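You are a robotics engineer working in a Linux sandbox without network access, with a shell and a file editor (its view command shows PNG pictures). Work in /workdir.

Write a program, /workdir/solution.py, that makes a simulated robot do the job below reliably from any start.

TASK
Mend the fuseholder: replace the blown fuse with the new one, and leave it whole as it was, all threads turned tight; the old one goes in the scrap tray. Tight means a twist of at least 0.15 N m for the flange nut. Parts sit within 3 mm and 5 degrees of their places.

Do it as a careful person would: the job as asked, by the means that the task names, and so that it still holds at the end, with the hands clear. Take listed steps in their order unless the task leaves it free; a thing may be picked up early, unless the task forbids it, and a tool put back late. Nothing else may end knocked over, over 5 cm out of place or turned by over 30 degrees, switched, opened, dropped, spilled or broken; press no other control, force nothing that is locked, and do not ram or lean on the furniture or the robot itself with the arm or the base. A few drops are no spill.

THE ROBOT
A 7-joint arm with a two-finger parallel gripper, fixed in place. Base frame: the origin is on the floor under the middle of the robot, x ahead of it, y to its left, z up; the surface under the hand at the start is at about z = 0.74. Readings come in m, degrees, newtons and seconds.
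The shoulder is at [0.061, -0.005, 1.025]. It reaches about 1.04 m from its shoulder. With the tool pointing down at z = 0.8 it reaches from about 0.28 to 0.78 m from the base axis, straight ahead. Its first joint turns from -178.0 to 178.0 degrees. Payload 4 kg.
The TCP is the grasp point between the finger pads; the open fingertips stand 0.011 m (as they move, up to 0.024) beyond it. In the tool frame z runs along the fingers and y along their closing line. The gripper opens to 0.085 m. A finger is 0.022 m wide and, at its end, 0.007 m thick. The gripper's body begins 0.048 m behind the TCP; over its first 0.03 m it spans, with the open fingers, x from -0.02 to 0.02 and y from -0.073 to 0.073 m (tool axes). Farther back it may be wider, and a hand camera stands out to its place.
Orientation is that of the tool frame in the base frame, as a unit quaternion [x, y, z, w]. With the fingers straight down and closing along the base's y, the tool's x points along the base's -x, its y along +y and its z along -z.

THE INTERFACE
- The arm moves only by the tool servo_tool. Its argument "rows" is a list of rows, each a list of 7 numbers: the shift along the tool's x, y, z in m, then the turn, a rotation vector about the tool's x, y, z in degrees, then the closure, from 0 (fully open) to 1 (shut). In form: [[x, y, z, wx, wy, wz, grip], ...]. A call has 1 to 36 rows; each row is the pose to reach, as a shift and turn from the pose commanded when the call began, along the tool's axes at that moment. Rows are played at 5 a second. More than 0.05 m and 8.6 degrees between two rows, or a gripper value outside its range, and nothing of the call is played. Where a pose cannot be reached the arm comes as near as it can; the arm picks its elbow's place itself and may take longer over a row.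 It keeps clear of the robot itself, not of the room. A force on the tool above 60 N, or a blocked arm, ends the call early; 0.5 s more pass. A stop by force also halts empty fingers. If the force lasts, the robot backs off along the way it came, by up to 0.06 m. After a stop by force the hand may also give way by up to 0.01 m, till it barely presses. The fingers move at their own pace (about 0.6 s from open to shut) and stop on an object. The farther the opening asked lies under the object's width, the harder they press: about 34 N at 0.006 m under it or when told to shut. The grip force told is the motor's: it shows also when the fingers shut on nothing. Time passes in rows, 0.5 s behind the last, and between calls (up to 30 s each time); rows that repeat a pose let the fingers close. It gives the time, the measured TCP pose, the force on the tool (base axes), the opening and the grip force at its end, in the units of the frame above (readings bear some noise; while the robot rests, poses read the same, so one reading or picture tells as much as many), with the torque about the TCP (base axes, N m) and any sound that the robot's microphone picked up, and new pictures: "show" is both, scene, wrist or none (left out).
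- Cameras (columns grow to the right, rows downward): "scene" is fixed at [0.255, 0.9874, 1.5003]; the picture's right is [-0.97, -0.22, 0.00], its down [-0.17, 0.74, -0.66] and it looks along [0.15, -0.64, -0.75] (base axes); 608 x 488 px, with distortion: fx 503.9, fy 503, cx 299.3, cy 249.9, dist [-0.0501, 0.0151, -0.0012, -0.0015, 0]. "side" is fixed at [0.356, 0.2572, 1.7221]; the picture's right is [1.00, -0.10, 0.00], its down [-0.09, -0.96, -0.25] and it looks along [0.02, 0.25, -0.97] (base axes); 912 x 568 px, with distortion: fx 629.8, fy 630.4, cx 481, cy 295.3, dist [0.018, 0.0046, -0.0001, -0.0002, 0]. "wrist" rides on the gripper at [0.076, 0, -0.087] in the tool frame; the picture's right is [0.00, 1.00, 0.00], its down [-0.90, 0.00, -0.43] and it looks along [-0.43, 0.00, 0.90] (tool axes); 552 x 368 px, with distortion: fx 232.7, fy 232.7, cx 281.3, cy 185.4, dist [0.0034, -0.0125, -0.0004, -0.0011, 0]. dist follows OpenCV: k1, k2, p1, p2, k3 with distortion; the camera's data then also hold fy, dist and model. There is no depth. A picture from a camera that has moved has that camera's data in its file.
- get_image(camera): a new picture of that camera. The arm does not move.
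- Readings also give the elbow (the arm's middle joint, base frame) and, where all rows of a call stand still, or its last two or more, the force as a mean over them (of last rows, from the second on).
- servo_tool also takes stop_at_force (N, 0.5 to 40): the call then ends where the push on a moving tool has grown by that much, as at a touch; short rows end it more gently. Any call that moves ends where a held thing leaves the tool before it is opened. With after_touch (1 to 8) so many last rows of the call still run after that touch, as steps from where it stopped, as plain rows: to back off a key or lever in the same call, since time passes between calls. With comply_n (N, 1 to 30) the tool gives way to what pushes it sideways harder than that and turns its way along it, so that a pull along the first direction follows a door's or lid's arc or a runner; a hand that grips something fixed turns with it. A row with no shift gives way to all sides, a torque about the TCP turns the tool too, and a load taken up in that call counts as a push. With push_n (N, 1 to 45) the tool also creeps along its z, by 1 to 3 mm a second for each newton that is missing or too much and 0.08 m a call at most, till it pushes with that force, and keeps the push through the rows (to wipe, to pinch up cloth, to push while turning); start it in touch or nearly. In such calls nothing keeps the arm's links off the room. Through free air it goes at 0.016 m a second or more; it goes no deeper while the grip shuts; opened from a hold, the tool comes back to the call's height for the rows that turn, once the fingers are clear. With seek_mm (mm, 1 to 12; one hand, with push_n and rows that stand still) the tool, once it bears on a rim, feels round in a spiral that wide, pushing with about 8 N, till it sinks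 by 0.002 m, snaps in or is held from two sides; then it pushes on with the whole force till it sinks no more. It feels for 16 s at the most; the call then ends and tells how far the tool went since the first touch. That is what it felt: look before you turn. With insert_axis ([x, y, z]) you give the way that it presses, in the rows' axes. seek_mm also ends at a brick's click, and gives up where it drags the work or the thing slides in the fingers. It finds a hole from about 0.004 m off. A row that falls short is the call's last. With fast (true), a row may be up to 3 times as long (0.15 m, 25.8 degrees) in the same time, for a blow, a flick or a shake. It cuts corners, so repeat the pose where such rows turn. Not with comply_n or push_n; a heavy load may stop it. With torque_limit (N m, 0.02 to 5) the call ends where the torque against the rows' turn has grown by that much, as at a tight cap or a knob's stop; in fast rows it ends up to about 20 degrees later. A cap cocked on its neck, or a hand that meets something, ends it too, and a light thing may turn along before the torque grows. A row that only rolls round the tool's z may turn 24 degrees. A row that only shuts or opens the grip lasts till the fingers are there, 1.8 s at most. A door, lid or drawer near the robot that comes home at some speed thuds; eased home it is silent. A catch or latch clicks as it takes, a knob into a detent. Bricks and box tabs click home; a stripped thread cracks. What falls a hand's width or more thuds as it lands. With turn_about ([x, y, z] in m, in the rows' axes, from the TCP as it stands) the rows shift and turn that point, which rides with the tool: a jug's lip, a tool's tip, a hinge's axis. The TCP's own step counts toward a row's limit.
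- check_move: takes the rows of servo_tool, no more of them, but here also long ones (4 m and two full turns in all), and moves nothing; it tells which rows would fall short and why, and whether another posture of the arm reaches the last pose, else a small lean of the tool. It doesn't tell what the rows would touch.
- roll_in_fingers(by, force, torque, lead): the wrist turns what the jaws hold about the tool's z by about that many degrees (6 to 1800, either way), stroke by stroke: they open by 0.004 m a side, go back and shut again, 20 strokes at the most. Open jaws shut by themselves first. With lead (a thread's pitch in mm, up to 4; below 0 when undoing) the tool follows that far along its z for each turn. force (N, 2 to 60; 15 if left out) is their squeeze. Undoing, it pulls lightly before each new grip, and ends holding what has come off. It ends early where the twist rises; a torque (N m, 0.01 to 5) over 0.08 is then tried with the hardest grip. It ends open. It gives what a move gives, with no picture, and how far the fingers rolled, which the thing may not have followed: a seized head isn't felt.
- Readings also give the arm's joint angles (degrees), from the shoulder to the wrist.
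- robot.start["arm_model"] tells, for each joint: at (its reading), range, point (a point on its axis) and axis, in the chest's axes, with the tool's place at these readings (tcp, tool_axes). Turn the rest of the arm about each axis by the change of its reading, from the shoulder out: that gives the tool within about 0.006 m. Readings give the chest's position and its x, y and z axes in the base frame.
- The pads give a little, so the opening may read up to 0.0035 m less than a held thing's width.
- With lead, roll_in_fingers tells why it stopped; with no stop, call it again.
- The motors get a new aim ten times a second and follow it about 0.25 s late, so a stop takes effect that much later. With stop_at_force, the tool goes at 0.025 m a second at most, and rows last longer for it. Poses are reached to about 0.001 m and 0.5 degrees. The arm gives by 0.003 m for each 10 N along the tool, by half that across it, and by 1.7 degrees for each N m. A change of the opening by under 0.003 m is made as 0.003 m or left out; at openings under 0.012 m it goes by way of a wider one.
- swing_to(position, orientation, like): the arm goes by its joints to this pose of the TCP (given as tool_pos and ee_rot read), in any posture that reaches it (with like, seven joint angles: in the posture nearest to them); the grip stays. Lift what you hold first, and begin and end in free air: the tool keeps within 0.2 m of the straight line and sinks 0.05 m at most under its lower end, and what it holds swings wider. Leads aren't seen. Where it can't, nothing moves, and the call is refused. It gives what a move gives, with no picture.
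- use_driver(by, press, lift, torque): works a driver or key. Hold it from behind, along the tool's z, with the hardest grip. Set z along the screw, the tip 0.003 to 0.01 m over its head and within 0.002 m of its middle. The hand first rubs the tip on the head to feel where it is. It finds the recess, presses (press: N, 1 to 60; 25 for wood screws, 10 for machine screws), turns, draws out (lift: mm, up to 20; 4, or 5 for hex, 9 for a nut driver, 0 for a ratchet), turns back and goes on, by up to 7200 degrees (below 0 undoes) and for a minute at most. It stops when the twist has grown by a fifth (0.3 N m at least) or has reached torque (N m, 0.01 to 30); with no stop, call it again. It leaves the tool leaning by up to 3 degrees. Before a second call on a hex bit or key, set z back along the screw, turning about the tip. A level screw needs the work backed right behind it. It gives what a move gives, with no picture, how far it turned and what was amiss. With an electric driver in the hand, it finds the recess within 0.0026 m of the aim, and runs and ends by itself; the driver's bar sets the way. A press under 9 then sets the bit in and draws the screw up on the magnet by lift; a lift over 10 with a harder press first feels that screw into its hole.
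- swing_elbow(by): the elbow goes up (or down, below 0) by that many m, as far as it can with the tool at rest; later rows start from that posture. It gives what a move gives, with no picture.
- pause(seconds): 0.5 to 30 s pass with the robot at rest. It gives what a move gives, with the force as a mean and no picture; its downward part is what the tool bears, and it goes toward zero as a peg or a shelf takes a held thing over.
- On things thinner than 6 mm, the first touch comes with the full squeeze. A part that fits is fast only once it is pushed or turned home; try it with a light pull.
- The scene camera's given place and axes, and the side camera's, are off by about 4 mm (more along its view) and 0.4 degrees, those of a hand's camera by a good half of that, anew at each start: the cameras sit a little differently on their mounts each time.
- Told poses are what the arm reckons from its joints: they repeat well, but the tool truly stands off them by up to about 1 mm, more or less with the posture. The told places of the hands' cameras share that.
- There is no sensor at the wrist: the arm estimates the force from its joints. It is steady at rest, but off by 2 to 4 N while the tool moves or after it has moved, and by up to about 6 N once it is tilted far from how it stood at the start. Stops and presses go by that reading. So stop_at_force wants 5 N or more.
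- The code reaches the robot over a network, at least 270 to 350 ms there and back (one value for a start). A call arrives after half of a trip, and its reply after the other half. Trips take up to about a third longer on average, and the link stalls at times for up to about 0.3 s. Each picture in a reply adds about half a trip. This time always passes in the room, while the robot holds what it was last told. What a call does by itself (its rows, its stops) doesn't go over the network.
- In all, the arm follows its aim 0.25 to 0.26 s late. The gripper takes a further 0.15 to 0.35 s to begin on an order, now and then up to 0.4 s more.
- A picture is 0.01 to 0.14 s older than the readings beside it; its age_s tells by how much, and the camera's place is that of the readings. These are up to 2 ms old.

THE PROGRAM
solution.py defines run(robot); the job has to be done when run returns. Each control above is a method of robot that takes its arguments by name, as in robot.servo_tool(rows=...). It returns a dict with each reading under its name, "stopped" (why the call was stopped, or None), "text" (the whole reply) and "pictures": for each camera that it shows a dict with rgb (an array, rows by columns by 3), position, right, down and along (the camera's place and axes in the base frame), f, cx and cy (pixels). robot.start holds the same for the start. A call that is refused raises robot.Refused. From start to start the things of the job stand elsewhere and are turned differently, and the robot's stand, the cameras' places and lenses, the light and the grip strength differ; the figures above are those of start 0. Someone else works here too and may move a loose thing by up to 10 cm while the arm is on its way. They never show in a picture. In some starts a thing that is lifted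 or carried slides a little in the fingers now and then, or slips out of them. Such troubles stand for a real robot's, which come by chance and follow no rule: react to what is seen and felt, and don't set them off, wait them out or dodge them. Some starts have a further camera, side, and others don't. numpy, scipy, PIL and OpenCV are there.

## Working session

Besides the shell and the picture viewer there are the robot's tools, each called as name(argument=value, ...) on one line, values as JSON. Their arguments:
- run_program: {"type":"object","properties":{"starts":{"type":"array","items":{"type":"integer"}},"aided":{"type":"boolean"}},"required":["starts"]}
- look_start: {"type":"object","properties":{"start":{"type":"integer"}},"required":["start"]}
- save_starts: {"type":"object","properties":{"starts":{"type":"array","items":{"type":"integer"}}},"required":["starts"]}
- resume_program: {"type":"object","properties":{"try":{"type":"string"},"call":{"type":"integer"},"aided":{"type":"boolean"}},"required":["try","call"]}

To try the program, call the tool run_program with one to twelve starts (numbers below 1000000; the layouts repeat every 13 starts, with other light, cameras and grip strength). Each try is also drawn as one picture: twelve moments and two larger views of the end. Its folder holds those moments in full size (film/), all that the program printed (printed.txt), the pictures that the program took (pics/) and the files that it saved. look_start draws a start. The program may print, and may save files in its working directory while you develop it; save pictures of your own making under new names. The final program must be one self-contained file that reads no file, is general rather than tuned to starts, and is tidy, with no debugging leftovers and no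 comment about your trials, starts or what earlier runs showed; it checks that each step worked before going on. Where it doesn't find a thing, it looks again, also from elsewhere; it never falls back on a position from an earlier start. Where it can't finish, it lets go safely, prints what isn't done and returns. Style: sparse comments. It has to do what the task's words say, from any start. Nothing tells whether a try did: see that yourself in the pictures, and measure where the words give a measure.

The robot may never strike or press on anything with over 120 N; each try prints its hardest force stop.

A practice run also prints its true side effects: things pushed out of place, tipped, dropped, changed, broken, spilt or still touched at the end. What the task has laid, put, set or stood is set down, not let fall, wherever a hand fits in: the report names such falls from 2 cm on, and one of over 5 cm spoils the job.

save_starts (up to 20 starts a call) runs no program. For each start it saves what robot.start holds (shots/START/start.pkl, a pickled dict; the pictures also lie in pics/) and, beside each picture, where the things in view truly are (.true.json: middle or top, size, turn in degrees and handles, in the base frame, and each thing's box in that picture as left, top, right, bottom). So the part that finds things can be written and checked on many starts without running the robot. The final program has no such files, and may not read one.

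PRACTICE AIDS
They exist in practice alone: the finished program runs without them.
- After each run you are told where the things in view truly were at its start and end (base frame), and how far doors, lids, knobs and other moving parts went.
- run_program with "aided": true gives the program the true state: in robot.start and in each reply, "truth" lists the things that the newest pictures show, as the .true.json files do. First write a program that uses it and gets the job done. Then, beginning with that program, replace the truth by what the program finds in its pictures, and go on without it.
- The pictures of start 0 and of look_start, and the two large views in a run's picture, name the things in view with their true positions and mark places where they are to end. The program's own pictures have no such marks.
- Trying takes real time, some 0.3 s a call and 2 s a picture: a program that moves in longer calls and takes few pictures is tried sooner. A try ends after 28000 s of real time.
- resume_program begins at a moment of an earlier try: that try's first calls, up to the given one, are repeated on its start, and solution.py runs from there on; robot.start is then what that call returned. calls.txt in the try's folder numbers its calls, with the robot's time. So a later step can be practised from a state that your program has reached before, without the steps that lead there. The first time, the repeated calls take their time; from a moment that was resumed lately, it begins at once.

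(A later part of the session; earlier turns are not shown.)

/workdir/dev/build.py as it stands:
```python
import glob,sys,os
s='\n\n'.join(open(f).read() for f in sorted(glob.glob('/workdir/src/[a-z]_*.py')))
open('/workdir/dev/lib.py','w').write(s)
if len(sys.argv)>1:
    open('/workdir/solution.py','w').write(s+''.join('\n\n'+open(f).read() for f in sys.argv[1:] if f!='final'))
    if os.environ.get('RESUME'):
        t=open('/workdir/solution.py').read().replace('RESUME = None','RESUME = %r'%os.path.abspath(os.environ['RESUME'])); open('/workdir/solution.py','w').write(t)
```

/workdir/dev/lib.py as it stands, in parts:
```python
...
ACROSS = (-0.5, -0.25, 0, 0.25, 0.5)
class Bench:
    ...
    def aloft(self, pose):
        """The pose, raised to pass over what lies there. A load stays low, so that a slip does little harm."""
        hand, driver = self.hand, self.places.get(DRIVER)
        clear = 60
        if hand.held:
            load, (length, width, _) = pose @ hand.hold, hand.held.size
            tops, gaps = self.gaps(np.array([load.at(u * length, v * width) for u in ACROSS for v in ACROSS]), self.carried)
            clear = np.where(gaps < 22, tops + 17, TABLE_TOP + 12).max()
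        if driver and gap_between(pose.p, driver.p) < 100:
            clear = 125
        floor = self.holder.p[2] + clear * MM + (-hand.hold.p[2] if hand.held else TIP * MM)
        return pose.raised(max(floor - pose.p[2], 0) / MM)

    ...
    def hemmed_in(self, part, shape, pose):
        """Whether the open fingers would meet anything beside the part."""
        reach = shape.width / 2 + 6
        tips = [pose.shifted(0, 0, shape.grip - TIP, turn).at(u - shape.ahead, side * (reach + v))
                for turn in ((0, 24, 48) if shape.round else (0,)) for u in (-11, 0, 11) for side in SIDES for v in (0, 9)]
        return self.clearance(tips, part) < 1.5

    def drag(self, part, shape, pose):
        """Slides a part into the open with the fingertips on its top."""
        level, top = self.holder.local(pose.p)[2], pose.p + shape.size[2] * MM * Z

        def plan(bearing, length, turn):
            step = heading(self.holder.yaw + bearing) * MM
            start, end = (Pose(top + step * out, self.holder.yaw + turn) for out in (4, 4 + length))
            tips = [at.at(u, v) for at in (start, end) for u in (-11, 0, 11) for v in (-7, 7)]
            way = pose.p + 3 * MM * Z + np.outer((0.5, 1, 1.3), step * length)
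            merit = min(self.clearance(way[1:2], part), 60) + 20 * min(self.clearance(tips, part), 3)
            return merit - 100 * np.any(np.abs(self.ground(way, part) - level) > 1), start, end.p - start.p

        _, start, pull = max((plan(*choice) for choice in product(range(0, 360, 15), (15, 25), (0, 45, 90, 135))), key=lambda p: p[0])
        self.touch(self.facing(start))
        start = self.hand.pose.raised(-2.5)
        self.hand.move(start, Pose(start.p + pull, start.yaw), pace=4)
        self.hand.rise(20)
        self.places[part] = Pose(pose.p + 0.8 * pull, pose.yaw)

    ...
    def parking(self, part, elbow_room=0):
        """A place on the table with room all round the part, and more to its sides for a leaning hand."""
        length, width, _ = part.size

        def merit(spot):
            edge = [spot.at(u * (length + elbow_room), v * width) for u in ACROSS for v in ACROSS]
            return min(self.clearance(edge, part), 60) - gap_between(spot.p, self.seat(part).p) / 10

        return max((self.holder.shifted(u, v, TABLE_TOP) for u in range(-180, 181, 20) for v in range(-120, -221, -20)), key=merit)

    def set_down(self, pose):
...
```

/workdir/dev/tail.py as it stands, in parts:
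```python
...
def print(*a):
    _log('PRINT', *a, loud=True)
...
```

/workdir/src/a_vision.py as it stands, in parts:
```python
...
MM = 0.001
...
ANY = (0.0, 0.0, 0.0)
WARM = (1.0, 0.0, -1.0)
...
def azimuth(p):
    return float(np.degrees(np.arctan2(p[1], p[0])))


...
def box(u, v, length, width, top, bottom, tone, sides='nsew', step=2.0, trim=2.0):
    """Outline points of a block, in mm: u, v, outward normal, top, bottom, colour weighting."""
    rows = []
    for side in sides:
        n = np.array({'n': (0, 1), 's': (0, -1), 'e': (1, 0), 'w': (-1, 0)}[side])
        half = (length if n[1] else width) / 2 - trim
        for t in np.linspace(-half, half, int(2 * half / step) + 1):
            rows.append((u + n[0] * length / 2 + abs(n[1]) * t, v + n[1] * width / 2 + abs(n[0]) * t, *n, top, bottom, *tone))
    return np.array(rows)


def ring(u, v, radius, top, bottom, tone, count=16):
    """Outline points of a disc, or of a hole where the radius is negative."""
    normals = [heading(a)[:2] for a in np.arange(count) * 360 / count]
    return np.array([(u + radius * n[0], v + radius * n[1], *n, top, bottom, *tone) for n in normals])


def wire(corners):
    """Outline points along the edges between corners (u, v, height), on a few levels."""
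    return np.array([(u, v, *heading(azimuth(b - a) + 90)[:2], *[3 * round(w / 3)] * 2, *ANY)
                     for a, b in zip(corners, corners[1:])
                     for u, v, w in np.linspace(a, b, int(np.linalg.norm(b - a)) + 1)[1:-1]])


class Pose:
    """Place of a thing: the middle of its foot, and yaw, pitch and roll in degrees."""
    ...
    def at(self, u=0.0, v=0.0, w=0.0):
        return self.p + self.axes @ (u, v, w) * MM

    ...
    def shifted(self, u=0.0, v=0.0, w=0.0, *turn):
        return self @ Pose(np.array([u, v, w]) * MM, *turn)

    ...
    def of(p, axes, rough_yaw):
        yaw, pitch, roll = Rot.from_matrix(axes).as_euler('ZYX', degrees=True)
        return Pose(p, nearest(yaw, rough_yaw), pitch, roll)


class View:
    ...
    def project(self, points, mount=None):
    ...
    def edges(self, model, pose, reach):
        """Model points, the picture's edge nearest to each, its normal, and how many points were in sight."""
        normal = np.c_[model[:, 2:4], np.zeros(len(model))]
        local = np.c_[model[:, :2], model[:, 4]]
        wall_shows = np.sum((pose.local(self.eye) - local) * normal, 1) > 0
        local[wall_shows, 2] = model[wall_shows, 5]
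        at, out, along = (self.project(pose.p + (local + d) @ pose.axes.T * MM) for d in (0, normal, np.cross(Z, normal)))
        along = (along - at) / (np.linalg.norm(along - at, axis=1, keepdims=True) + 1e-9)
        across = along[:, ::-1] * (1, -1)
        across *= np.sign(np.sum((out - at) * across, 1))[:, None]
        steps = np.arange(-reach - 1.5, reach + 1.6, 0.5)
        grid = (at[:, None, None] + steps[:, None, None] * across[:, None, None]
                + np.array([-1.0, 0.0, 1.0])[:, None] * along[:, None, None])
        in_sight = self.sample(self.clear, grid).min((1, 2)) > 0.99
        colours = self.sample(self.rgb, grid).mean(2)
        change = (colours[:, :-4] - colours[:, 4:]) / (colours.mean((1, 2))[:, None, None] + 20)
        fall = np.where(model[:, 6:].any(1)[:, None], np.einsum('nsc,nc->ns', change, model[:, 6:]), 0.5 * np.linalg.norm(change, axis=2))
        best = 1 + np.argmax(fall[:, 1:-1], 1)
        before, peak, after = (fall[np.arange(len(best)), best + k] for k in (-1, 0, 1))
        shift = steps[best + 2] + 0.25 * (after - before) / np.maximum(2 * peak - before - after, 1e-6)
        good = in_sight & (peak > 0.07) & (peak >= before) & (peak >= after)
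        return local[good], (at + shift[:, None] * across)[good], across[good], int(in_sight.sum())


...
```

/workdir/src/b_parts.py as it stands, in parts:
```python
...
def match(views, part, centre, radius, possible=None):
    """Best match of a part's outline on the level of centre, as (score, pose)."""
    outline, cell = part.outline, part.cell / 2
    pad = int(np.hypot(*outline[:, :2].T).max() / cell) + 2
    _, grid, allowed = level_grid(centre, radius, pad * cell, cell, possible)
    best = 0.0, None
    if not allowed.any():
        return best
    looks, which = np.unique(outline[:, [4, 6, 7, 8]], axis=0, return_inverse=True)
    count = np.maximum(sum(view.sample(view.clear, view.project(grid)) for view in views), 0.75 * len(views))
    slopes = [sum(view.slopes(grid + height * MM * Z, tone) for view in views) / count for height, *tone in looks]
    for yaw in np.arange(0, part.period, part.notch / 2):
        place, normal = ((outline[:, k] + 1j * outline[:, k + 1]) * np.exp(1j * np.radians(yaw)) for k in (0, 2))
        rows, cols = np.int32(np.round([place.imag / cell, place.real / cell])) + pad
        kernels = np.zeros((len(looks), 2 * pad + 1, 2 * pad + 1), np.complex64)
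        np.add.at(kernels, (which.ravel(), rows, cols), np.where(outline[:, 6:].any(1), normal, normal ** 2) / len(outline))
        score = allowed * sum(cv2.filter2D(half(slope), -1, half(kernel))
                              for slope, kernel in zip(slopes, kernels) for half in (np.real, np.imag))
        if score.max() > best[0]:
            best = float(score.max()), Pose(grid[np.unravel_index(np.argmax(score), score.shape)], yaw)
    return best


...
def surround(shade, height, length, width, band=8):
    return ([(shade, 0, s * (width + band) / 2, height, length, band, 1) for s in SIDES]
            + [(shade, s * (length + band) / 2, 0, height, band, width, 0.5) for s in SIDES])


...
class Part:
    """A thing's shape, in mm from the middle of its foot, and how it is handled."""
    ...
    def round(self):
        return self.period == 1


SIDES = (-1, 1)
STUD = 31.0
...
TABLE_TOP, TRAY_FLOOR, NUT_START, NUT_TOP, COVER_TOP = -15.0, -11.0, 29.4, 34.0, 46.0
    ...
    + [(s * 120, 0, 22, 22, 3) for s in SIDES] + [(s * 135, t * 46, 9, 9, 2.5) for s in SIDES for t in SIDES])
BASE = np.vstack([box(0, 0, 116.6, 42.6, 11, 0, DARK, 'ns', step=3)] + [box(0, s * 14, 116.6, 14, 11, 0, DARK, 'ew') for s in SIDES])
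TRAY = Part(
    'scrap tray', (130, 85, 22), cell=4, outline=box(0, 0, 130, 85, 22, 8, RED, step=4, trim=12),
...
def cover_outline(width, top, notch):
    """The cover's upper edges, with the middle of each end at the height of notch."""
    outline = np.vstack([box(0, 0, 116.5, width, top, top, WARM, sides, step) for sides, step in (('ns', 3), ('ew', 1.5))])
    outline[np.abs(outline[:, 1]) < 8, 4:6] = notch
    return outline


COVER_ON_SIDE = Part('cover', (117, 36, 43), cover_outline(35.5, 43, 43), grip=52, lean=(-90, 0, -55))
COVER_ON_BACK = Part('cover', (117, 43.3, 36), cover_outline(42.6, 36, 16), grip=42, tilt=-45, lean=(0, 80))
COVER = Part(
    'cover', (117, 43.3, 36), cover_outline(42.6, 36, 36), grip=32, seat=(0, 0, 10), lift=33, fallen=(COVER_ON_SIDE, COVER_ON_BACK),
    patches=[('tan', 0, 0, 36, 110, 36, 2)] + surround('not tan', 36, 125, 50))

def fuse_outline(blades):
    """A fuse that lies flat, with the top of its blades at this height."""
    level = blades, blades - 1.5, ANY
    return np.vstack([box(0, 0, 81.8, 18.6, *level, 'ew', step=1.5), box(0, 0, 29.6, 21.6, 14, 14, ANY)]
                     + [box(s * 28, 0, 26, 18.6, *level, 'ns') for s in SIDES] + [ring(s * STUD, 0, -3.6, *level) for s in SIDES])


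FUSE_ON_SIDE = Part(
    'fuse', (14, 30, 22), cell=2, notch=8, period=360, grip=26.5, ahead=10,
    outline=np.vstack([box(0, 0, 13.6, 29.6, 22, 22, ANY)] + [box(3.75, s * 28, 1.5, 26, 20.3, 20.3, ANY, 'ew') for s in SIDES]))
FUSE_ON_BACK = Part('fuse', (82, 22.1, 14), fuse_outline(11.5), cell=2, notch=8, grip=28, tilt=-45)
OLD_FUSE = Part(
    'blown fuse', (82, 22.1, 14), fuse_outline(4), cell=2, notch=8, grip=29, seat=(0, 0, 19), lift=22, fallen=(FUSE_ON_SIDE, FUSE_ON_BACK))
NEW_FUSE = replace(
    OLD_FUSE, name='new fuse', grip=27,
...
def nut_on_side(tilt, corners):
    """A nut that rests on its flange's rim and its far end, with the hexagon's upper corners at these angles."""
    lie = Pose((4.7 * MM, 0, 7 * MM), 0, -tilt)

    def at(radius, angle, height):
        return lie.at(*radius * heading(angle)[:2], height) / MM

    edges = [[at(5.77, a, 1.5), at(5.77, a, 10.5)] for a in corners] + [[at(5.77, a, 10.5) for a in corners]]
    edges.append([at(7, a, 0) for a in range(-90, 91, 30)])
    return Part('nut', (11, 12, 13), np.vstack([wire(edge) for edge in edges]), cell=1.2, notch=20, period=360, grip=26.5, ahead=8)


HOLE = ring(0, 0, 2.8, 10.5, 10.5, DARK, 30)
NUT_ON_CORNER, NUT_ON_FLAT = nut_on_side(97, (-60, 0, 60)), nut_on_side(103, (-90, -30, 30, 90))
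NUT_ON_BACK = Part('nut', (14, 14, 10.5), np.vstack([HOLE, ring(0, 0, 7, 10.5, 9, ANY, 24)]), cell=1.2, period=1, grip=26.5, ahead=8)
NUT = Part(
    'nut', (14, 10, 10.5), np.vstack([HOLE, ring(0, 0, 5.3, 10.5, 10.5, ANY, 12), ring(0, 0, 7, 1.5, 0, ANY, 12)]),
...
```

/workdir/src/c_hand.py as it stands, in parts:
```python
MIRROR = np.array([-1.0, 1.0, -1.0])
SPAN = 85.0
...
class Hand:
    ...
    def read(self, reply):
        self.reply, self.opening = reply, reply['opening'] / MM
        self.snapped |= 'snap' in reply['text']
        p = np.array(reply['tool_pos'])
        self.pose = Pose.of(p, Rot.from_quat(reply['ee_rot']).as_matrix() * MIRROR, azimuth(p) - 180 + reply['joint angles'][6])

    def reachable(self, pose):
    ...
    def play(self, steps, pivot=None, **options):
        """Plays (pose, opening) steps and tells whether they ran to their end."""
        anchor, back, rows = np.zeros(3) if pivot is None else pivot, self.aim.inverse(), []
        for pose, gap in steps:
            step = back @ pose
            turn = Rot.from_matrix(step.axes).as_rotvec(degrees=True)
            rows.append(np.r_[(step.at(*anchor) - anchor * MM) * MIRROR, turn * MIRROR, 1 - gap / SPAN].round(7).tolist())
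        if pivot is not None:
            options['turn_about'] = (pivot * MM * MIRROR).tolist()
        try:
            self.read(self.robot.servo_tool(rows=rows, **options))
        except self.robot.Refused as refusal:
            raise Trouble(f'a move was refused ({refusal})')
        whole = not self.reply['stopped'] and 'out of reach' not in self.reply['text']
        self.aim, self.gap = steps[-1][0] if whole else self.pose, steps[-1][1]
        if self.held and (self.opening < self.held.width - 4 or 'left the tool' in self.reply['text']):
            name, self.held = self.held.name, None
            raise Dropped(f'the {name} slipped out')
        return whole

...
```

```bash
cd /workdir && python - <<'E'
def sub(f,a,b):
    f='src/'+f; s=open(f).read(); assert s.count(a)==1,(f,a,s.count(a)); open(f,'w').write(s.replace(a,b))
sub('a_vision.py',"""            rows.append((u + n[0] * length / 2 + abs(n[1]) * t, v + n[1] * width / 2 + abs(n[0]) * t, *n, top, bottom, *tone))
""","""            place = (u, v) + n * (length / 2, width / 2) + np.abs(n[::-1]) * t
            rows.append((*place, *n, top, bottom, *tone))
""")
sub('a_vision.py',"""(self.project(pose.p + (local + d) @ pose.axes.T * MM) for d in (0, normal, np.cross(Z, normal)))""",
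"""(self.project(pose.p + (local + d) @ pose.axes.T * MM)
                          for d in (0, normal, np.cross(Z, normal)))""")
sub('a_vision.py',"""np.einsum('nsc,nc->ns', change, model[:, 6:]), 0.5 * np.linalg.norm(change, axis=2))""",
"""np.einsum('nsc,nc->ns', change, model[:, 6:]),
                        0.5 * np.linalg.norm(change, axis=2))""")
sub('b_parts.py',"""        np.add.at(kernels, (which.ravel(), rows, cols), np.where(outline[:, 6:].any(1), normal, normal ** 2) / len(outline))
""","""        wanted = np.where(outline[:, 6:].any(1), normal, normal ** 2)
        np.add.at(kernels, (which.ravel(), rows, cols), wanted / len(outline))
""")
sub('b_parts.py',"""'ns', step=3)] + [box(0, s * 14""","""'ns', step=3)]
                 + [box(0, s * 14""")
sub('b_parts.py',"""np.vstack([box(0, 0, 116.5, width, top, top, WARM, sides, step) for sides, step in (('ns', 3), ('ew', 1.5))])""",
"""np.vstack([box(0, 0, 116.5, width, top, top, WARM, *edges) for edges in (('ns', 3), ('ew', 1.5))])""")
sub('b_parts.py',"""lift=33, fallen=(COVER_ON_SIDE, COVER_ON_BACK),
    patches=[('tan', 0, 0, 36, 110, 36, 2)] + surround('not tan', 36, 125, 50))""","""lift=33,
    patches=[('tan', 0, 0, 36, 110, 36, 2)] + surround('not tan', 36, 125, 50), fallen=(COVER_ON_SIDE, COVER_ON_BACK))""")
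sub('b_parts.py',"""'ns') for s in SIDES] + [ring(s * STUD""","""'ns') for s in SIDES]
                     + [ring(s * STUD""")
sub('b_parts.py',"""22, 22, ANY)] + [box(3.75""","""22, 22, ANY)]
                      + [box(3.75""")
sub('b_parts.py',"""lift=22, fallen=(FUSE_ON_SIDE""","""lift=22,
    fallen=(FUSE_ON_SIDE""")
sub('b_parts.py',"""    return Part('nut', (11, 12, 13), np.vstack([wire(edge) for edge in edges]), cell=1.2""","""    outline = np.vstack([wire(edge) for edge in edges])
    return Part('nut', (11, 12, 13), outline, cell=1.2""")
sub('b_parts.py',"""NUT_ON_BACK = Part('nut', (14, 14, 10.5), np.vstack([HOLE, ring(0, 0, 7, 10.5, 9, ANY, 24)]), cell=1.2, period=1, grip=26.5, ahead=8)""",
"""NUT_ON_BACK = Part(
    'nut', (14, 14, 10.5), np.vstack([HOLE, ring(0, 0, 7, 10.5, 9, ANY, 24)]), cell=1.2, period=1, grip=26.5, ahead=8)""")
sub('c_hand.py',"""        p = np.array(reply['tool_pos'])
        self.pose = Pose.of(p, Rot.from_quat(reply['ee_rot']).as_matrix() * MIRROR, azimuth(p) - 180 + reply['joint angles'][6])
""","""        p, axes = np.array(reply['tool_pos']), Rot.from_quat(reply['ee_rot']).as_matrix() * MIRROR
        self.pose = Pose.of(p, axes, azimuth(p) - 180 + reply['joint angles'][6])
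""")
sub('c_hand.py',"""            turn = Rot.from_matrix(step.axes).as_rotvec(degrees=True)
            rows.append(np.r_[(step.at(*anchor) - anchor * MM) * MIRROR, turn * MIRROR, 1 - gap / SPAN].round(7).tolist())
""","""            shift, turn = step.at(*anchor) - anchor * MM, Rot.from_matrix(step.axes).as_rotvec(degrees=True)
            rows.append(np.r_[shift * MIRROR, turn * MIRROR, 1 - gap / SPAN].round(7).tolist())
""")
sub('d_job.py',"""            tops, gaps = self.gaps(np.array([load.at(u * length, v * width) for u in ACROSS for v in ACROSS]), self.carried)
""","""            foot = np.array([load.at(u * length, v * width) for u in ACROSS for v in ACROSS])
            tops, gaps = self.gaps(foot, self.carried)
""")
sub('d_job.py',"""        reach = shape.width / 2 + 6
""","""        reach, turns = shape.width / 2 + 6, (0, 24, 48) if shape.round else (0,)
""")
sub('d_job.py',"""for turn in ((0, 24, 48) if shape.round else (0,)) for u""","""for turn in turns for u""")
sub('d_job.py',"""        _, start, pull = max((plan(*choice) for choice in product(range(0, 360, 15), (15, 25), (0, 45, 90, 135))), key=lambda p: p[0])
""","""        plans = [plan(*choice) for choice in product(range(0, 360, 15), (15, 25), (0, 45, 90, 135))]
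        _, start, pull = max(plans, key=lambda plan: plan[0])
""")
sub('d_job.py',"""        return max((self.holder.shifted(u, v, TABLE_TOP) for u in range(-180, 181, 20) for v in range(-120, -221, -20)), key=merit)
""","""        spots = [self.holder.shifted(u, v, TABLE_TOP) for u in range(-180, 181, 20) for v in range(-120, -221, -20)]
        return max(spots, key=merit)
""")
E
awk 'length>120{print FILENAME":"FNR": "length}' src/*.py
python dev/build.py && python - <<'E'
import glob,sys,ast,numpy as np,re,collections
new={}; src=open('/workdir/dev/lib.py').read()
import types
def load(name,s):
    m=types.ModuleType(name); sys.modules[name]=m; exec(s,m.__dict__); return m
a=load('a',src); b=load('b','\n\n'.join(open(f).read() for f in sorted(glob.glob('/workdir/dev/src_037/[a-z]_*.py'))))
for k,p in a.__dict__.items():
    if isinstance(p,a.Part):
        q=getattr(b,k)
        if p.outline is not None: assert np.allclose(p.outline,q.outline),k
        for f in ('size','patches','blocks','cell','notch','period','grip','ahead','seat','lift','tilt','lean'):
            if getattr(p,f)!=getattr(q,f): print('differs',k,f)
        assert len(p.fallen)==len(q.fallen)
assert np.allclose(a.BASE,b.BASE)
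t=ast.parse(src); words=collections.Counter(re.findall(r'\w+',src))
for n in ast.walk(t):
    if isinstance(n,(ast.FunctionDef,ast.ClassDef)) and words[n.name]<2: print('unused',n.name)
    if isinstance(n,ast.Name) and isinstance(n.ctx,ast.Store) and words[n.id]<2: print('unused',n.id)
    if isinstance(n,ast.alias) and words[n.asname or n.name]<2: print('unused',n.name)
print('ok')
E
python dev/build.py dev/tail.py dev/exp7.py
```

```text
differs COVER_ON_SIDE lean
unused run
unused __matmul__
ok
```

run_program(starts=[107,102,110,112], aided=true)

```text
start 107: the program ran to its end; ended at 1290 s after 511 calls; force stops 0; side effects: none; picture: runs/038_start107/film.png
truly, at the start (base frame, m): new fuse middle [0.295, 0.297, 0.747], turned 86.0 degrees; flange nut middle [0.519, 0.379, 0.784], turned -45.0 degrees; flange nut middle [0.563, 0.335, 0.784], turned -45.0 degrees; amber cover middle [0.541, 0.357, 0.783], turned -45.0 degrees; blown fuse middle [0.541, 0.357, 0.781], turned -45.0 degrees; scrap tray top [0.685, 0.186, 0.744], turned -43.0 degrees; nut driver middle [0.767, 0.265, 0.807], turned -45.0 degrees; scrap tray middle [0.685, 0.186, 0.751], turned -43.0 degrees
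truly, at the end (base frame, m): new fuse middle [0.328, 0.372, 0.747], turned 135.0 degrees; flange nut middle [0.54, 0.16, 0.745], turned 103.0 degrees; flange nut middle [0.563, 0.335, 0.784], turned -45.0 degrees; amber cover middle [0.444, 0.262, 0.758], turned 137.0 degrees; blown fuse middle [0.541, 0.357, 0.781], turned -45.0 degrees; scrap tray top [0.685, 0.186, 0.744], turned -43.0 degrees; scrap tray middle [0.685, 0.186, 0.751], turned -43.0 degrees; nut driver middle [0.767, 0.265, 0.807], turned -45.0 degrees; leaflet middle [0.815, 0.518, 0.873], turned -52.0 degrees
0 troubles, 12 seeks; end

start 102: the program ran to its end; ended at 1357 s after 528 calls; force stops 0; side effects: none; picture: runs/038_start102/film.png
truly, at the start (base frame, m): new fuse middle [0.393, 0.008, 0.747], turned 77.0 degrees; flange nut middle [0.585, 0.0, 0.784], turned -90.0 degrees; flange nut middle [0.585, -0.061, 0.784], turned -90.0 degrees; amber cover middle [0.585, -0.03, 0.783], turned -90.0 degrees; blown fuse middle [0.585, -0.03, 0.781], turned -90.0 degrees; scrap tray top [0.489, -0.25, 0.744], turned -84.0 degrees; leaflet middle [0.794, 0.098, 0.873], turned -70.0 degrees
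truly, at the end (base frame, m): new fuse middle [0.445, -0.011, 0.747], turned 90.0 degrees; flange nut middle [0.445, 0.111, 0.745], turned 120.0 degrees; flange nut middle [0.585, -0.061, 0.784], turned -90.0 degrees; amber cover middle [0.365, -0.15, 0.758], turned 90.0 degrees; blown fuse middle [0.585, -0.03, 0.781], turned -90.0 degrees; scrap tray top [0.489, -0.25, 0.744], turned -84.0 degrees; leaflet middle [0.794, 0.098, 0.873], turned -70.0 degrees; scrap tray middle [0.489, -0.25, 0.751], turned -84.0 degrees; nut driver middle [0.68, -0.255, 0.807], turned -90.0 degrees
0 troubles, 14 seeks; end

start 110: the program ran to its end; ended at 1191 s after 447 calls; force stops 0; side effects: none; picture: runs/038_start110/film.png
truly, at the start (base frame, m): new fuse middle [0.375, -0.208, 0.747], turned -63.0 degrees; flange nut middle [0.585, -0.1, 0.784], turned -90.0 degrees; flange nut middle [0.585, -0.161, 0.784], turned -90.0 degrees; amber cover middle [0.585, -0.13, 0.783], turned -90.0 degrees; blown fuse middle [0.585, -0.13, 0.781], turned -90.0 degrees; scrap tray top [0.453, -0.367, 0.744], turned -105.0 degrees; scrap tray middle [0.453, -0.367, 0.751], turned -105.0 degrees
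truly, at the end (base frame, m): new fuse middle [0.365, -0.229, 0.747], turned 89.0 degrees; flange nut middle [0.466, 0.051, 0.745], turned 59.0 degrees; flange nut middle [0.585, -0.161, 0.784], turned -90.0 degrees; amber cover middle [0.447, -0.089, 0.758], turned 90.0 degrees; blown fuse middle [0.585, -0.13, 0.781], turned -90.0 degrees; scrap tray top [0.453, -0.367, 0.744], turned -105.0 degrees; leaflet middle [0.755, -0.067, 0.873], turned -88.0 degrees; scrap tray middle [0.453, -0.367, 0.751], turned -105.0 degrees
0 troubles, 10 seeks; end

start 112: the program ran to its end; ended at 1189 s after 467 calls; force stops 0; side effects: none; picture: runs/038_start112/film.png
truly, at the start (base frame, m): new fuse middle [0.371, 0.348, 0.747], turned -23.0 degrees; flange nut middle [0.585, 0.1, 0.784], turned -90.0 degrees; flange nut middle [0.585, 0.039, 0.784], turned -90.0 degrees; amber cover middle [0.585, 0.07, 0.783], turned -90.0 degrees; blown fuse middle [0.585, 0.07, 0.781], turned -90.0 degrees; scrap tray top [0.558, -0.17, 0.744], turned -99.0 degrees; nut driver middle [0.68, -0.155, 0.807], turned -90.0 degrees; scrap tray middle [0.558, -0.17, 0.751], turned -99.0 degrees
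truly, at the end (base frame, m): new fuse middle [0.444, -0.089, 0.747], turned -90.0 degrees; flange nut middle [0.446, 0.21, 0.745], turned 60.0 degrees; flange nut middle [0.585, 0.039, 0.784], turned -90.0 degrees; amber cover middle [0.447, 0.07, 0.758], turned 91.0 degrees; blown fuse middle [0.585, 0.07, 0.781], turned -90.0 degrees; scrap tray top [0.558, -0.17, 0.744], turned -99.0 degrees; leaflet middle [0.792, 0.185, 0.873], turned -71.0 degrees; scrap tray middle [0.558, -0.17, 0.751], turned -99.0 degrees; nut driver middle [0.68, -0.155, 0.807], turned -90.0 degrees
0 troubles, 12 seeks; end
```

```bash
cd /workdir; for s in 107 102 110 112; do echo == $s; grep PRINT runs/038_start$s/loud.txt | cut -c14-90 | tr '\n' ';'; echo; done; grep -h "LETGO cover" -B2 runs/038_*/log.txt | grep "stop_at_force" | grep -- "-5[45]\.[0-9]*\]" | sed -e 's/.* el /el /' | cut -c1-28 | tr '\n' '|'
```

```text
== 107
cover back before [ 135. -140.    3.] tilt 180;cover back got in 161 s [ 132. -140.   17.] tilt 0;cover side before [ 115. -141.    7.] tilt 90;cover side got in 271 s [ 134. -141.   18.] tilt 1;fuse back before [  -5. -220.   -8.] tilt 180;fuse back got in 138 s [   2. -221.    7.] tilt 0;fuse side before [ -19. -225.   -4.] tilt 90;fuse side got in 101 s [ -11. -220.    7.] tilt 0;nut side before [ -52. -216.   -9.] tilt 103;nut side got in 106 s [ -53. -220.    5.] tilt 1;end;
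== 102
cover back before [ -84. -120.    3.] tilt 180;cover back got in 160 s [ -87. -121.   18.] tilt 0;cover side before [-104. -121.    7.] tilt 90;cover side got in 269 s [ -83. -120.   18.] tilt 0;fuse back before [-160. -139.   -8.] tilt 180;fuse back got in 143 s [-156. -140.    7.] tilt 0;fuse side before [-175. -140.   -4.] tilt 90;fuse side got in 143 s [-166. -140.    7.] tilt 0;nut side before [-152. -216.   -9.] tilt 103;nut side got in 96 s [-147. -220.    5.] tilt 1;end;
== 110
setup the fingers met something beside the cover;cover back before [-100. -120.    3.] tilt 0;cover back got in 48 s [-100. -120.   18.] tilt 0;cover side before [-187. -141.    7.] tilt 90;cover side got in 248 s [-168. -140.   18.] tilt 0;fuse back before [   8. -211.   -4.] tilt 90;fuse back got in 151 s [  -9. -221.    7.] tilt 0;fuse side before [ -15. -220.   -4.] tilt 90;fuse side got in 143 s [ -13. -221.    7.] tilt 0;nut side before [-154. -216.   -9.] tilt 103;nut side got in 110 s [-153. -220.    6.] tilt 4;end;
== 112
cover back before [  16. -161.    3.] tilt 180;cover back got in 156 s [  10. -157.   18.] tilt 0;cover side before [  -6. -160.    7.] tilt 90;cover side got in 264 s [  14. -159.   18.] tilt 0;setup the fuse was not gripped squarely;fuse back before [-336. -212.   -8.] tilt 0;fuse back got in 47 s [-336. -213.    7.] tilt 0;fuse side before [ -17. -219.   -4.] tilt 90;fuse side got in 103 s [  -6. -220.    7.] tilt 0;nut side before [ -52. -216.   -9.] tilt 103;nut side got in 149 s [ -49. -219.    5.] tilt 1;end;
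el 1.25 J -37/58/-19/62 stop|el 1.26 J -29/56/-6/69 stopp|el 1.15 J -2/72/-4/55 stoppe|el 1.26 J -30/56/-4/72 stopp|el 1.26 J -34/56/-9/69 stopp|el 1.27 J -29/55/-4/76 stopp|el 1.27 J -33/55/-9/73 stopp|
```

```bash
cd /workdir && python dev/build.py final && cp solution.py dev/sol_039.py && cp -r src dev/src_039 && python -c "import solution" && wc -l solution.py && grep -n "open(\|truth\|pickle\|print(" solution.py; grep -c "#" solution.py
```

```text
1067 solution.py
1047:                print('Trouble:', trouble)
1067:    print('Not done: ' + '; '.join(name for name, *_ in steps) if steps else 'The fuseholder is mended.')
13
```

run_program(starts=[1001,1002,1003,1004,1005,1006,1007,1008,1009,1010,1011,1012])

```text
start 1001: the program ran to its end; ended at 906 s after 318 calls; force stops 0; side effects: none; picture: runs/039_start1001/film.png
truly, at the start (base frame, m): new fuse middle [0.316, 0.624, 0.747], turned -154.0 degrees; flange nut middle [0.413, 0.485, 0.784], turned -45.0 degrees; flange nut middle [0.457, 0.441, 0.784], turned -45.0 degrees; amber cover middle [0.435, 0.463, 0.783], turned -45.0 degrees; blown fuse middle [0.435, 0.463, 0.781], turned -45.0 degrees; scrap tray top [0.588, 0.244, 0.744], turned -36.0 degrees; nut driver middle [0.661, 0.371, 0.807], turned -45.0 degrees
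truly, at the end (base frame, m): new fuse middle [0.435, 0.463, 0.781], turned 135.0 degrees; flange nut middle [0.413, 0.485, 0.784], turned 0.0 degrees; flange nut middle [0.457, 0.441, 0.784], turned -1.0 degrees; amber cover middle [0.435, 0.463, 0.783], turned -45.0 degrees; blown fuse middle [0.587, 0.245, 0.751], turned -36.0 degrees; scrap tray top [0.588, 0.244, 0.744], turned -36.0 degrees; nut driver middle [0.661, 0.371, 0.807], turned -45.0 degrees; scrap tray middle [0.588, 0.244, 0.751], turned -36.0 degrees; leaflet middle [0.684, 0.691, 0.873], turned -60.0 degrees
The fuseholder is mended.

start 1002: the program ran to its end; ended at 904 s after 321 calls; force stops 0; side effects: none; picture: runs/039_start1002/film.png
truly, at the start (base frame, m): new fuse middle [0.329, 0.654, 0.747], turned -35.0 degrees; flange nut middle [0.519, 0.449, 0.784], turned -45.0 degrees; flange nut middle [0.563, 0.406, 0.784], turned -45.0 degrees; amber cover middle [0.541, 0.428, 0.783], turned -45.0 degrees; blown fuse middle [0.541, 0.428, 0.781], turned -45.0 degrees; scrap tray top [0.67, 0.22, 0.744], turned -29.0 degrees
truly, at the end (base frame, m): new fuse middle [0.541, 0.428, 0.781], turned -45.0 degrees; flange nut middle [0.519, 0.449, 0.784], turned -3.0 degrees; flange nut middle [0.563, 0.406, 0.784], turned -4.0 degrees; amber cover middle [0.541, 0.428, 0.783], turned -45.0 degrees; blown fuse middle [0.667, 0.22, 0.751], turned -29.0 degrees; scrap tray top [0.671, 0.22, 0.744], turned -29.0 degrees; nut driver middle [0.767, 0.336, 0.807], turned -45.0 degrees; leaflet middle [0.681, 0.666, 0.873], turned -53.0 degrees; scrap tray middle [0.671, 0.22, 0.751], turned -29.0 degrees
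The fuseholder is mended.

start 1003: the program ran to its end; ended at 1010 s after 341 calls; force stops 0; side effects: none; picture: runs/039_start1003/film.png
truly, at the start (base frame, m): new fuse middle [0.315, 0.581, 0.747], turned -103.0 degrees; flange nut middle [0.555, 0.485, 0.784], turned -45.0 degrees; flange nut middle [0.598, 0.441, 0.784], turned -45.0 degrees; amber cover middle [0.576, 0.463, 0.783], turned -45.0 degrees; blown fuse middle [0.576, 0.463, 0.781], turned -45.0 degrees; scrap tray top [0.685, 0.251, 0.744], turned -35.0 degrees
truly, at the end (base frame, m): new fuse middle [0.576, 0.463, 0.781], turned -45.0 degrees; flange nut middle [0.555, 0.485, 0.784], turned -8.0 degrees; flange nut middle [0.598, 0.441, 0.784], turned -8.0 degrees; amber cover middle [0.576, 0.463, 0.783], turned -45.0 degrees; blown fuse middle [0.683, 0.252, 0.751], turned -35.0 degrees; scrap tray top [0.685, 0.251, 0.744], turned -35.0 degrees; nut driver middle [0.803, 0.371, 0.807], turned -45.0 degrees; scrap tray middle [0.685, 0.251, 0.751], turned -35.0 degrees; leaflet middle [0.795, 0.643, 0.873], turned -33.0 degrees
Trouble: the cover is not at the height that the pictures gave
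The fuseholder is mended.

start 1004: the program ran to its end; ended at 937 s after 322 calls; force stops 0; side effects: none; picture: runs/039_start1004/film.png
truly, at the start (base frame, m): new fuse middle [0.295, 0.297, 0.747], turned 86.0 degrees; flange nut middle [0.519, 0.379, 0.784], turned -45.0 degrees; flange nut middle [0.563, 0.335, 0.784], turned -45.0 degrees; amber cover middle [0.541, 0.357, 0.783], turned -45.0 degrees; blown fuse middle [0.541, 0.357, 0.781], turned -45.0 degrees; scrap tray top [0.685, 0.186, 0.744], turned -43.0 degrees
truly, at the end (base frame, m): new fuse middle [0.541, 0.357, 0.781], turned 135.0 degrees; flange nut middle [0.519, 0.379, 0.784], turned 0.0 degrees; flange nut middle [0.563, 0.335, 0.784], turned -1.0 degrees; amber cover middle [0.541, 0.357, 0.783], turned -45.0 degrees; blown fuse middle [0.68, 0.18, 0.751], turned -29.0 degrees; scrap tray top [0.685, 0.186, 0.744], turned -43.0 degrees; nut driver middle [0.767, 0.265, 0.807], turned -45.0 degrees; scrap tray middle [0.685, 0.186, 0.751], turned -43.0 degrees; leaflet middle [0.815, 0.518, 0.873], turned -52.0 degrees
The fuseholder is mended.

start 1005: the program ran to its end; ended at 962 s after 321 calls; force stops 0; side effects: none; picture: runs/039_start1005/film.png
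truly, at the start (base frame, m): new fuse middle [0.29, 0.69, 0.747], turned -165.0 degrees; flange nut middle [0.519, 0.52, 0.784], turned -45.0 degrees; flange nut middle [0.563, 0.477, 0.784], turned -45.0 degrees; amber cover middle [0.541, 0.498, 0.783], turned -45.0 degrees; blown fuse middle [0.541, 0.498, 0.781], turned -45.0 degrees; scrap tray top [0.592, 0.3, 0.744], turned -11.0 degrees; scrap tray middle [0.592, 0.3, 0.751], turned -11.0 degrees; nut driver middle [0.767, 0.406, 0.807], turned -45.0 degrees
truly, at the end (base frame, m): new fuse middle [0.541, 0.499, 0.781], turned 135.0 degrees; flange nut middle [0.519, 0.52, 0.784], turned -1.0 degrees; flange nut middle [0.563, 0.477, 0.784], turned -2.0 degrees; amber cover middle [0.541, 0.498, 0.783], turned -45.0 degrees; blown fuse middle [0.592, 0.3, 0.751], turned -11.0 degrees; scrap tray top [0.592, 0.3, 0.744], turned -11.0 degrees; scrap tray middle [0.592, 0.3, 0.751], turned -11.0 degrees; nut driver middle [0.767, 0.406, 0.807], turned -45.0 degrees; leaflet middle [0.8, 0.651, 0.873], turned -38.0 degrees
The fuseholder is mended.

start 1006: the program ran to its end; ended at 963 s after 338 calls; force stops 0; side effects: none; picture: runs/039_start1006/film.png
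truly, at the start (base frame, m): new fuse middle [0.55, 0.341, 0.747], turned 136.0 degrees; flange nut middle [0.585, 0.1, 0.784], turned -90.0 degrees; flange nut middle [0.585, 0.039, 0.784], turned -90.0 degrees; amber cover middle [0.585, 0.07, 0.783], turned -90.0 degrees; blown fuse middle [0.585, 0.07, 0.781], turned -90.0 degrees; scrap tray top [0.458, -0.119, 0.744], turned -65.0 degrees; scrap tray middle [0.458, -0.119, 0.751], turned -65.0 degrees
truly, at the end (base frame, m): new fuse middle [0.586, 0.07, 0.781], turned 90.0 degrees; flange nut middle [0.585, 0.1, 0.784], turned -110.0 degrees; flange nut middle [0.585, 0.04, 0.784], turned -49.0 degrees; amber cover middle [0.585, 0.07, 0.783], turned -90.0 degrees; blown fuse middle [0.458, -0.117, 0.751], turned -65.0 degrees; scrap tray top [0.458, -0.119, 0.744], turned -65.0 degrees; nut driver middle [0.68, -0.155, 0.807], turned -90.0 degrees; scrap tray middle [0.458, -0.119, 0.751], turned -65.0 degrees; leaflet middle [0.937, -0.015, 0.873], turned -101.0 degrees
Trouble: the left nut was not gripped squarely
The fuseholder is mended.

start 1007: the program ran to its end; ended at 946 s after 334 calls; force stops 0; side effects: none; picture: runs/039_start1007/film.png
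truly, at the start (base frame, m): new fuse middle [0.375, -0.208, 0.747], turned -63.0 degrees; flange nut middle [0.585, -0.1, 0.784], turned -90.0 degrees; flange nut middle [0.585, -0.161, 0.784], turned -90.0 degrees; amber cover middle [0.585, -0.13, 0.783], turned -90.0 degrees; blown fuse middle [0.585, -0.13, 0.781], turned -90.0 degrees; scrap tray top [0.453, -0.367, 0.744], turned -105.0 degrees; scrap tray middle [0.453, -0.367, 0.751], turned -105.0 degrees; nut driver middle [0.68, -0.355, 0.807], turned -90.0 degrees; leaflet middle [0.755, -0.067, 0.873], turned -88.0 degrees
truly, at the end (base frame, m): new fuse middle [0.586, -0.13, 0.781], turned -90.0 degrees; flange nut middle [0.585, -0.1, 0.784], turned -46.0 degrees; flange nut middle [0.585, -0.161, 0.784], turned -46.0 degrees; amber cover middle [0.585, -0.13, 0.783], turned -90.0 degrees; blown fuse middle [0.454, -0.367, 0.751], turned -105.0 degrees; scrap tray top [0.453, -0.367, 0.744], turned -105.0 degrees; leaflet middle [0.755, -0.067, 0.873], turned -88.0 degrees; nut driver middle [0.68, -0.355, 0.807], turned -90.0 degrees; scrap tray middle [0.453, -0.367, 0.751], turned -105.0 degrees
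The fuseholder is mended.

start 1008: the program ran to its end; ended at 897 s after 318 calls; force stops 0; side effects: none; picture: runs/039_start1008/film.png
truly, at the start (base frame, m): new fuse middle [0.421, 0.626, 0.747], turned 4.0 degrees; flange nut middle [0.449, 0.449, 0.784], turned -45.0 degrees; flange nut middle [0.492, 0.406, 0.784], turned -45.0 degrees; amber cover middle [0.47, 0.428, 0.783], turned -45.0 degrees; blown fuse middle [0.47, 0.428, 0.781], turned -45.0 degrees; scrap tray top [0.607, 0.2, 0.744], turned -40.0 degrees
truly, at the end (base frame, m): new fuse middle [0.47, 0.428, 0.781], turned -45.0 degrees; flange nut middle [0.449, 0.449, 0.784], turned 0.0 degrees; flange nut middle [0.492, 0.406, 0.784], turned -1.0 degrees; amber cover middle [0.47, 0.428, 0.783], turned -45.0 degrees; blown fuse middle [0.605, 0.202, 0.751], turned -40.0 degrees; scrap tray top [0.607, 0.2, 0.744], turned -40.0 degrees; nut driver middle [0.697, 0.336, 0.807], turned -45.0 degrees; scrap tray middle [0.607, 0.2, 0.751], turned -40.0 degrees; leaflet middle [0.759, 0.536, 0.873], turned -32.0 degrees
The fuseholder is mended.

start 1009: the program ran to its end; ended at 906 s after 322 calls; force stops 0; side effects: none; picture: runs/039_start1009/film.png
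truly, at the start (base frame, m): new fuse middle [0.371, 0.348, 0.747], turned -23.0 degrees; flange nut middle [0.585, 0.1, 0.784], turned -90.0 degrees; flange nut middle [0.585, 0.039, 0.784], turned -90.0 degrees; amber cover middle [0.585, 0.07, 0.783], turned -90.0 degrees; blown fuse middle [0.585, 0.07, 0.781], turned -90.0 degrees; scrap tray top [0.558, -0.17, 0.744], turned -99.0 degrees; scrap tray middle [0.558, -0.17, 0.751], turned -99.0 degrees; nut driver middle [0.68, -0.155, 0.807], turned -90.0 degrees
truly, at the end (base frame, m): new fuse middle [0.585, 0.07, 0.781], turned -90.0 degrees; flange nut middle [0.585, 0.1, 0.784], turned -47.0 degrees; flange nut middle [0.585, 0.039, 0.784], turned -49.0 degrees; amber cover middle [0.585, 0.07, 0.783], turned -90.0 degrees; blown fuse middle [0.551, -0.167, 0.751], turned -115.0 degrees; scrap tray top [0.558, -0.17, 0.744], turned -99.0 degrees; leaflet middle [0.792, 0.185, 0.873], turned -71.0 degrees; nut driver middle [0.68, -0.155, 0.807], turned -90.0 degrees; scrap tray middle [0.558, -0.17, 0.751], turned -99.0 degrees
The fuseholder is mended.

start 1010: the program ran to its end; ended at 906 s after 325 calls; force stops 0; side effects: none; picture: runs/039_start1010/film.png
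truly, at the start (base frame, m): new fuse middle [0.231, 0.511, 0.747], turned 32.0 degrees; flange nut middle [0.378, 0.52, 0.784], turned -45.0 degrees; flange nut middle [0.421, 0.477, 0.784], turned -45.0 degrees; amber cover middle [0.4, 0.498, 0.783], turned -45.0 degrees; blown fuse middle [0.4, 0.498, 0.781], turned -45.0 degrees; scrap tray top [0.538, 0.3, 0.744], turned -22.0 degrees; scrap tray middle [0.538, 0.3, 0.751], turned -22.0 degrees
truly, at the end (base frame, m): new fuse middle [0.399, 0.498, 0.781], turned -45.0 degrees; flange nut middle [0.378, 0.52, 0.784], turned -3.0 degrees; flange nut middle [0.421, 0.477, 0.784], turned -4.0 degrees; amber cover middle [0.4, 0.498, 0.783], turned -45.0 degrees; blown fuse middle [0.535, 0.301, 0.751], turned -6.0 degrees; scrap tray top [0.538, 0.3, 0.744], turned -22.0 degrees; nut driver middle [0.626, 0.406, 0.807], turned -45.0 degrees; scrap tray middle [0.538, 0.3, 0.751], turned -22.0 degrees; leaflet middle [0.689, 0.635, 0.873], turned -33.0 degrees
The fuseholder is mended.

start 1011: the program ran to its end; ended at 986 s after 323 calls; force stops 0; side effects: none; picture: runs/039_start1011/film.png
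truly, at the start (base frame, m): new fuse middle [0.286, 0.652, 0.747], turned -158.0 degrees; flange nut middle [0.484, 0.555, 0.784], turned -45.0 degrees; flange nut middle [0.527, 0.512, 0.784], turned -45.0 degrees; amber cover middle [0.506, 0.534, 0.783], turned -45.0 degrees; blown fuse middle [0.506, 0.534, 0.781], turned -45.0 degrees; scrap tray top [0.664, 0.33, 0.744], turned -33.0 degrees
truly, at the end (base frame, m): new fuse middle [0.506, 0.534, 0.781], turned 135.0 degrees; flange nut middle [0.484, 0.555, 0.784], turned -2.0 degrees; flange nut middle [0.527, 0.512, 0.784], turned -4.0 degrees; amber cover middle [0.506, 0.534, 0.783], turned -45.0 degrees; blown fuse middle [0.657, 0.324, 0.751], turned -18.0 degrees; scrap tray top [0.664, 0.33, 0.744], turned -33.0 degrees; nut driver middle [0.732, 0.442, 0.807], turned -45.0 degrees; scrap tray middle [0.664, 0.33, 0.751], turned -33.0 degrees; leaflet middle [0.706, 0.754, 0.873], turned -62.0 degrees
The fuseholder is mended.

start 1012: the program ran to its end; ended at 921 s after 321 calls; force stops 0; side effects: none; picture: runs/039_start1012/film.png
truly, at the start (base frame, m): new fuse middle [0.393, 0.008, 0.747], turned 77.0 degrees; flange nut middle [0.585, 0.0, 0.784], turned -90.0 degrees; flange nut middle [0.585, -0.061, 0.784], turned -90.0 degrees; amber cover middle [0.585, -0.03, 0.783], turned -90.0 degrees; blown fuse middle [0.585, -0.03, 0.781], turned -90.0 degrees; scrap tray top [0.489, -0.25, 0.744], turned -84.0 degrees; nut driver middle [0.68, -0.255, 0.807], turned -90.0 degrees; scrap tray middle [0.489, -0.25, 0.751], turned -84.0 degrees; leaflet middle [0.794, 0.098, 0.873], turned -70.0 degrees
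truly, at the end (base frame, m): new fuse middle [0.585, -0.03, 0.781], turned 90.0 degrees; flange nut middle [0.585, 0.001, 0.784], turned -49.0 degrees; flange nut middle [0.585, -0.061, 0.784], turned -49.0 degrees; amber cover middle [0.585, -0.03, 0.783], turned -90.0 degrees; blown fuse middle [0.49, -0.251, 0.751], turned -84.0 degrees; scrap tray top [0.489, -0.25, 0.744], turned -84.0 degrees; leaflet middle [0.794, 0.098, 0.873], turned -70.0 degrees; nut driver middle [0.68, -0.255, 0.807], turned -90.0 degrees; scrap tray middle [0.489, -0.25, 0.751], turned -84.0 degrees
The fuseholder is mended.
```

View /workdir/runs/039_start1003/film.png

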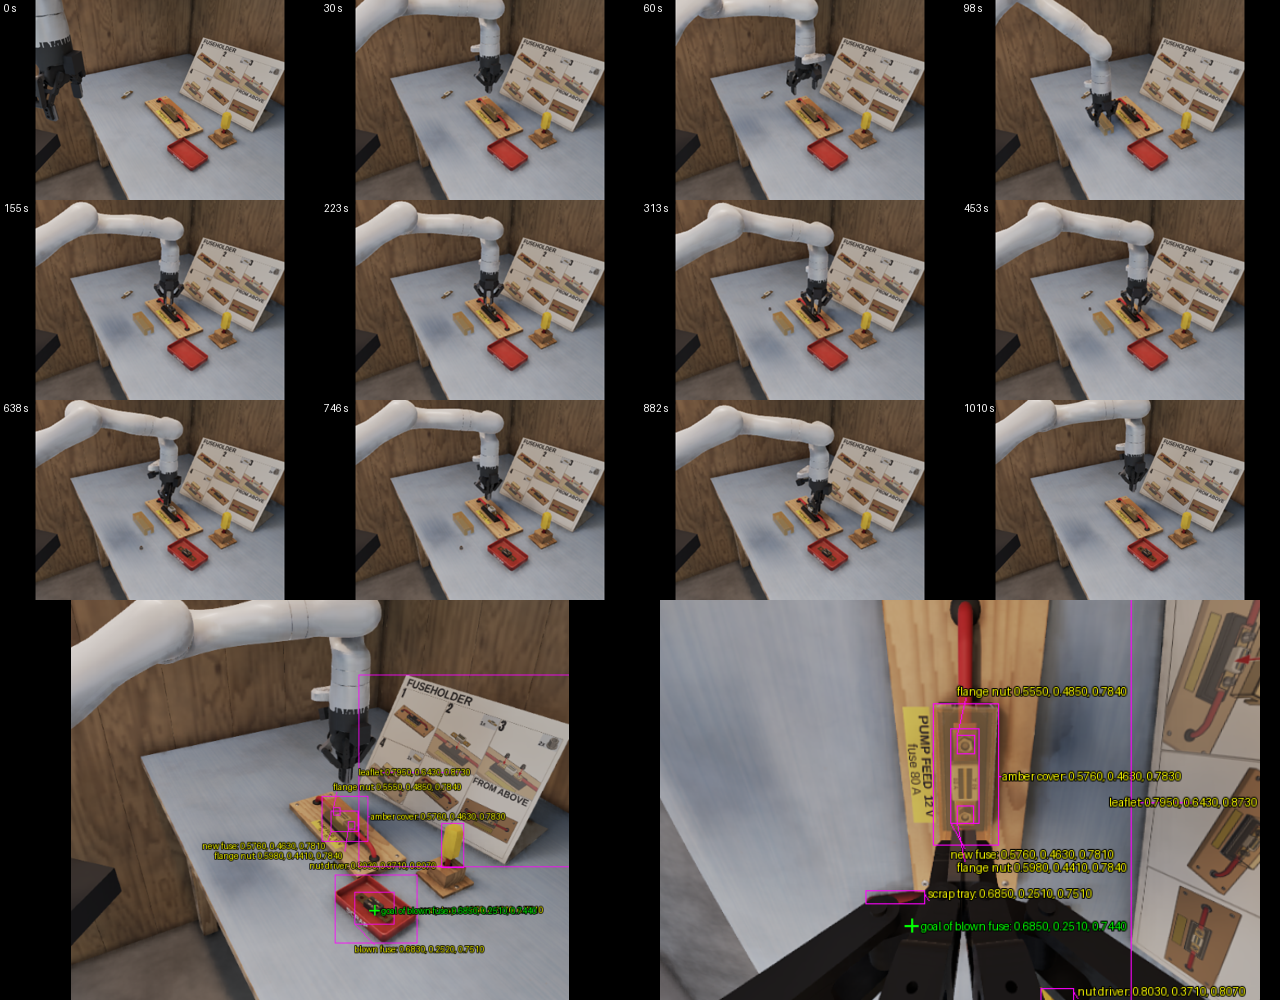

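```bash
cd /workdir; head -45 runs/039_start1003/calls.txt | tr '\n' '|'; python dev/build.py dev/tail.py
```

```text
1 0.2 s get_image|2 0.8 s get_image|3 3.5 s servo_tool|4 7.9 s swing_to|5 8.9 s servo_tool|6 10.0 s servo_tool|7 13.6 s servo_tool|8 14.6 s servo_tool|9 18.2 s servo_tool|10 19.3 s servo_tool|11 24.5 s servo_tool|12 26.0 s servo_tool|13 27.0 s servo_tool|14 29.5 s servo_tool|15 31.4 s servo_tool|16 34.5 s servo_tool|17 36.3 s servo_tool|18 37.5 s servo_tool|19 39.0 s servo_tool|20 40.7 s servo_tool|21 41.8 s swing_elbow|22 42.2 s get_image|23 42.7 s get_image|24 46.3 s servo_tool|25 49.1 s swing_to|26 50.2 s servo_tool|27 51.2 s servo_tool|28 54.8 s servo_tool|29 55.9 s servo_tool|30 59.4 s servo_tool|31 60.5 s servo_tool|32 65.7 s servo_tool|33 67.2 s servo_tool|34 68.2 s servo_tool|35 70.5 s servo_tool|36 72.3 s servo_tool|37 75.3 s servo_tool|38 77.1 s servo_tool|39 78.5 s servo_tool|40 83.0 s servo_tool|41 84.1 s servo_tool|42 87.0 s servo_tool|43 88.9 s servo_tool|44 91.6 s servo_tool|45 95.1 s servo_tool|
```

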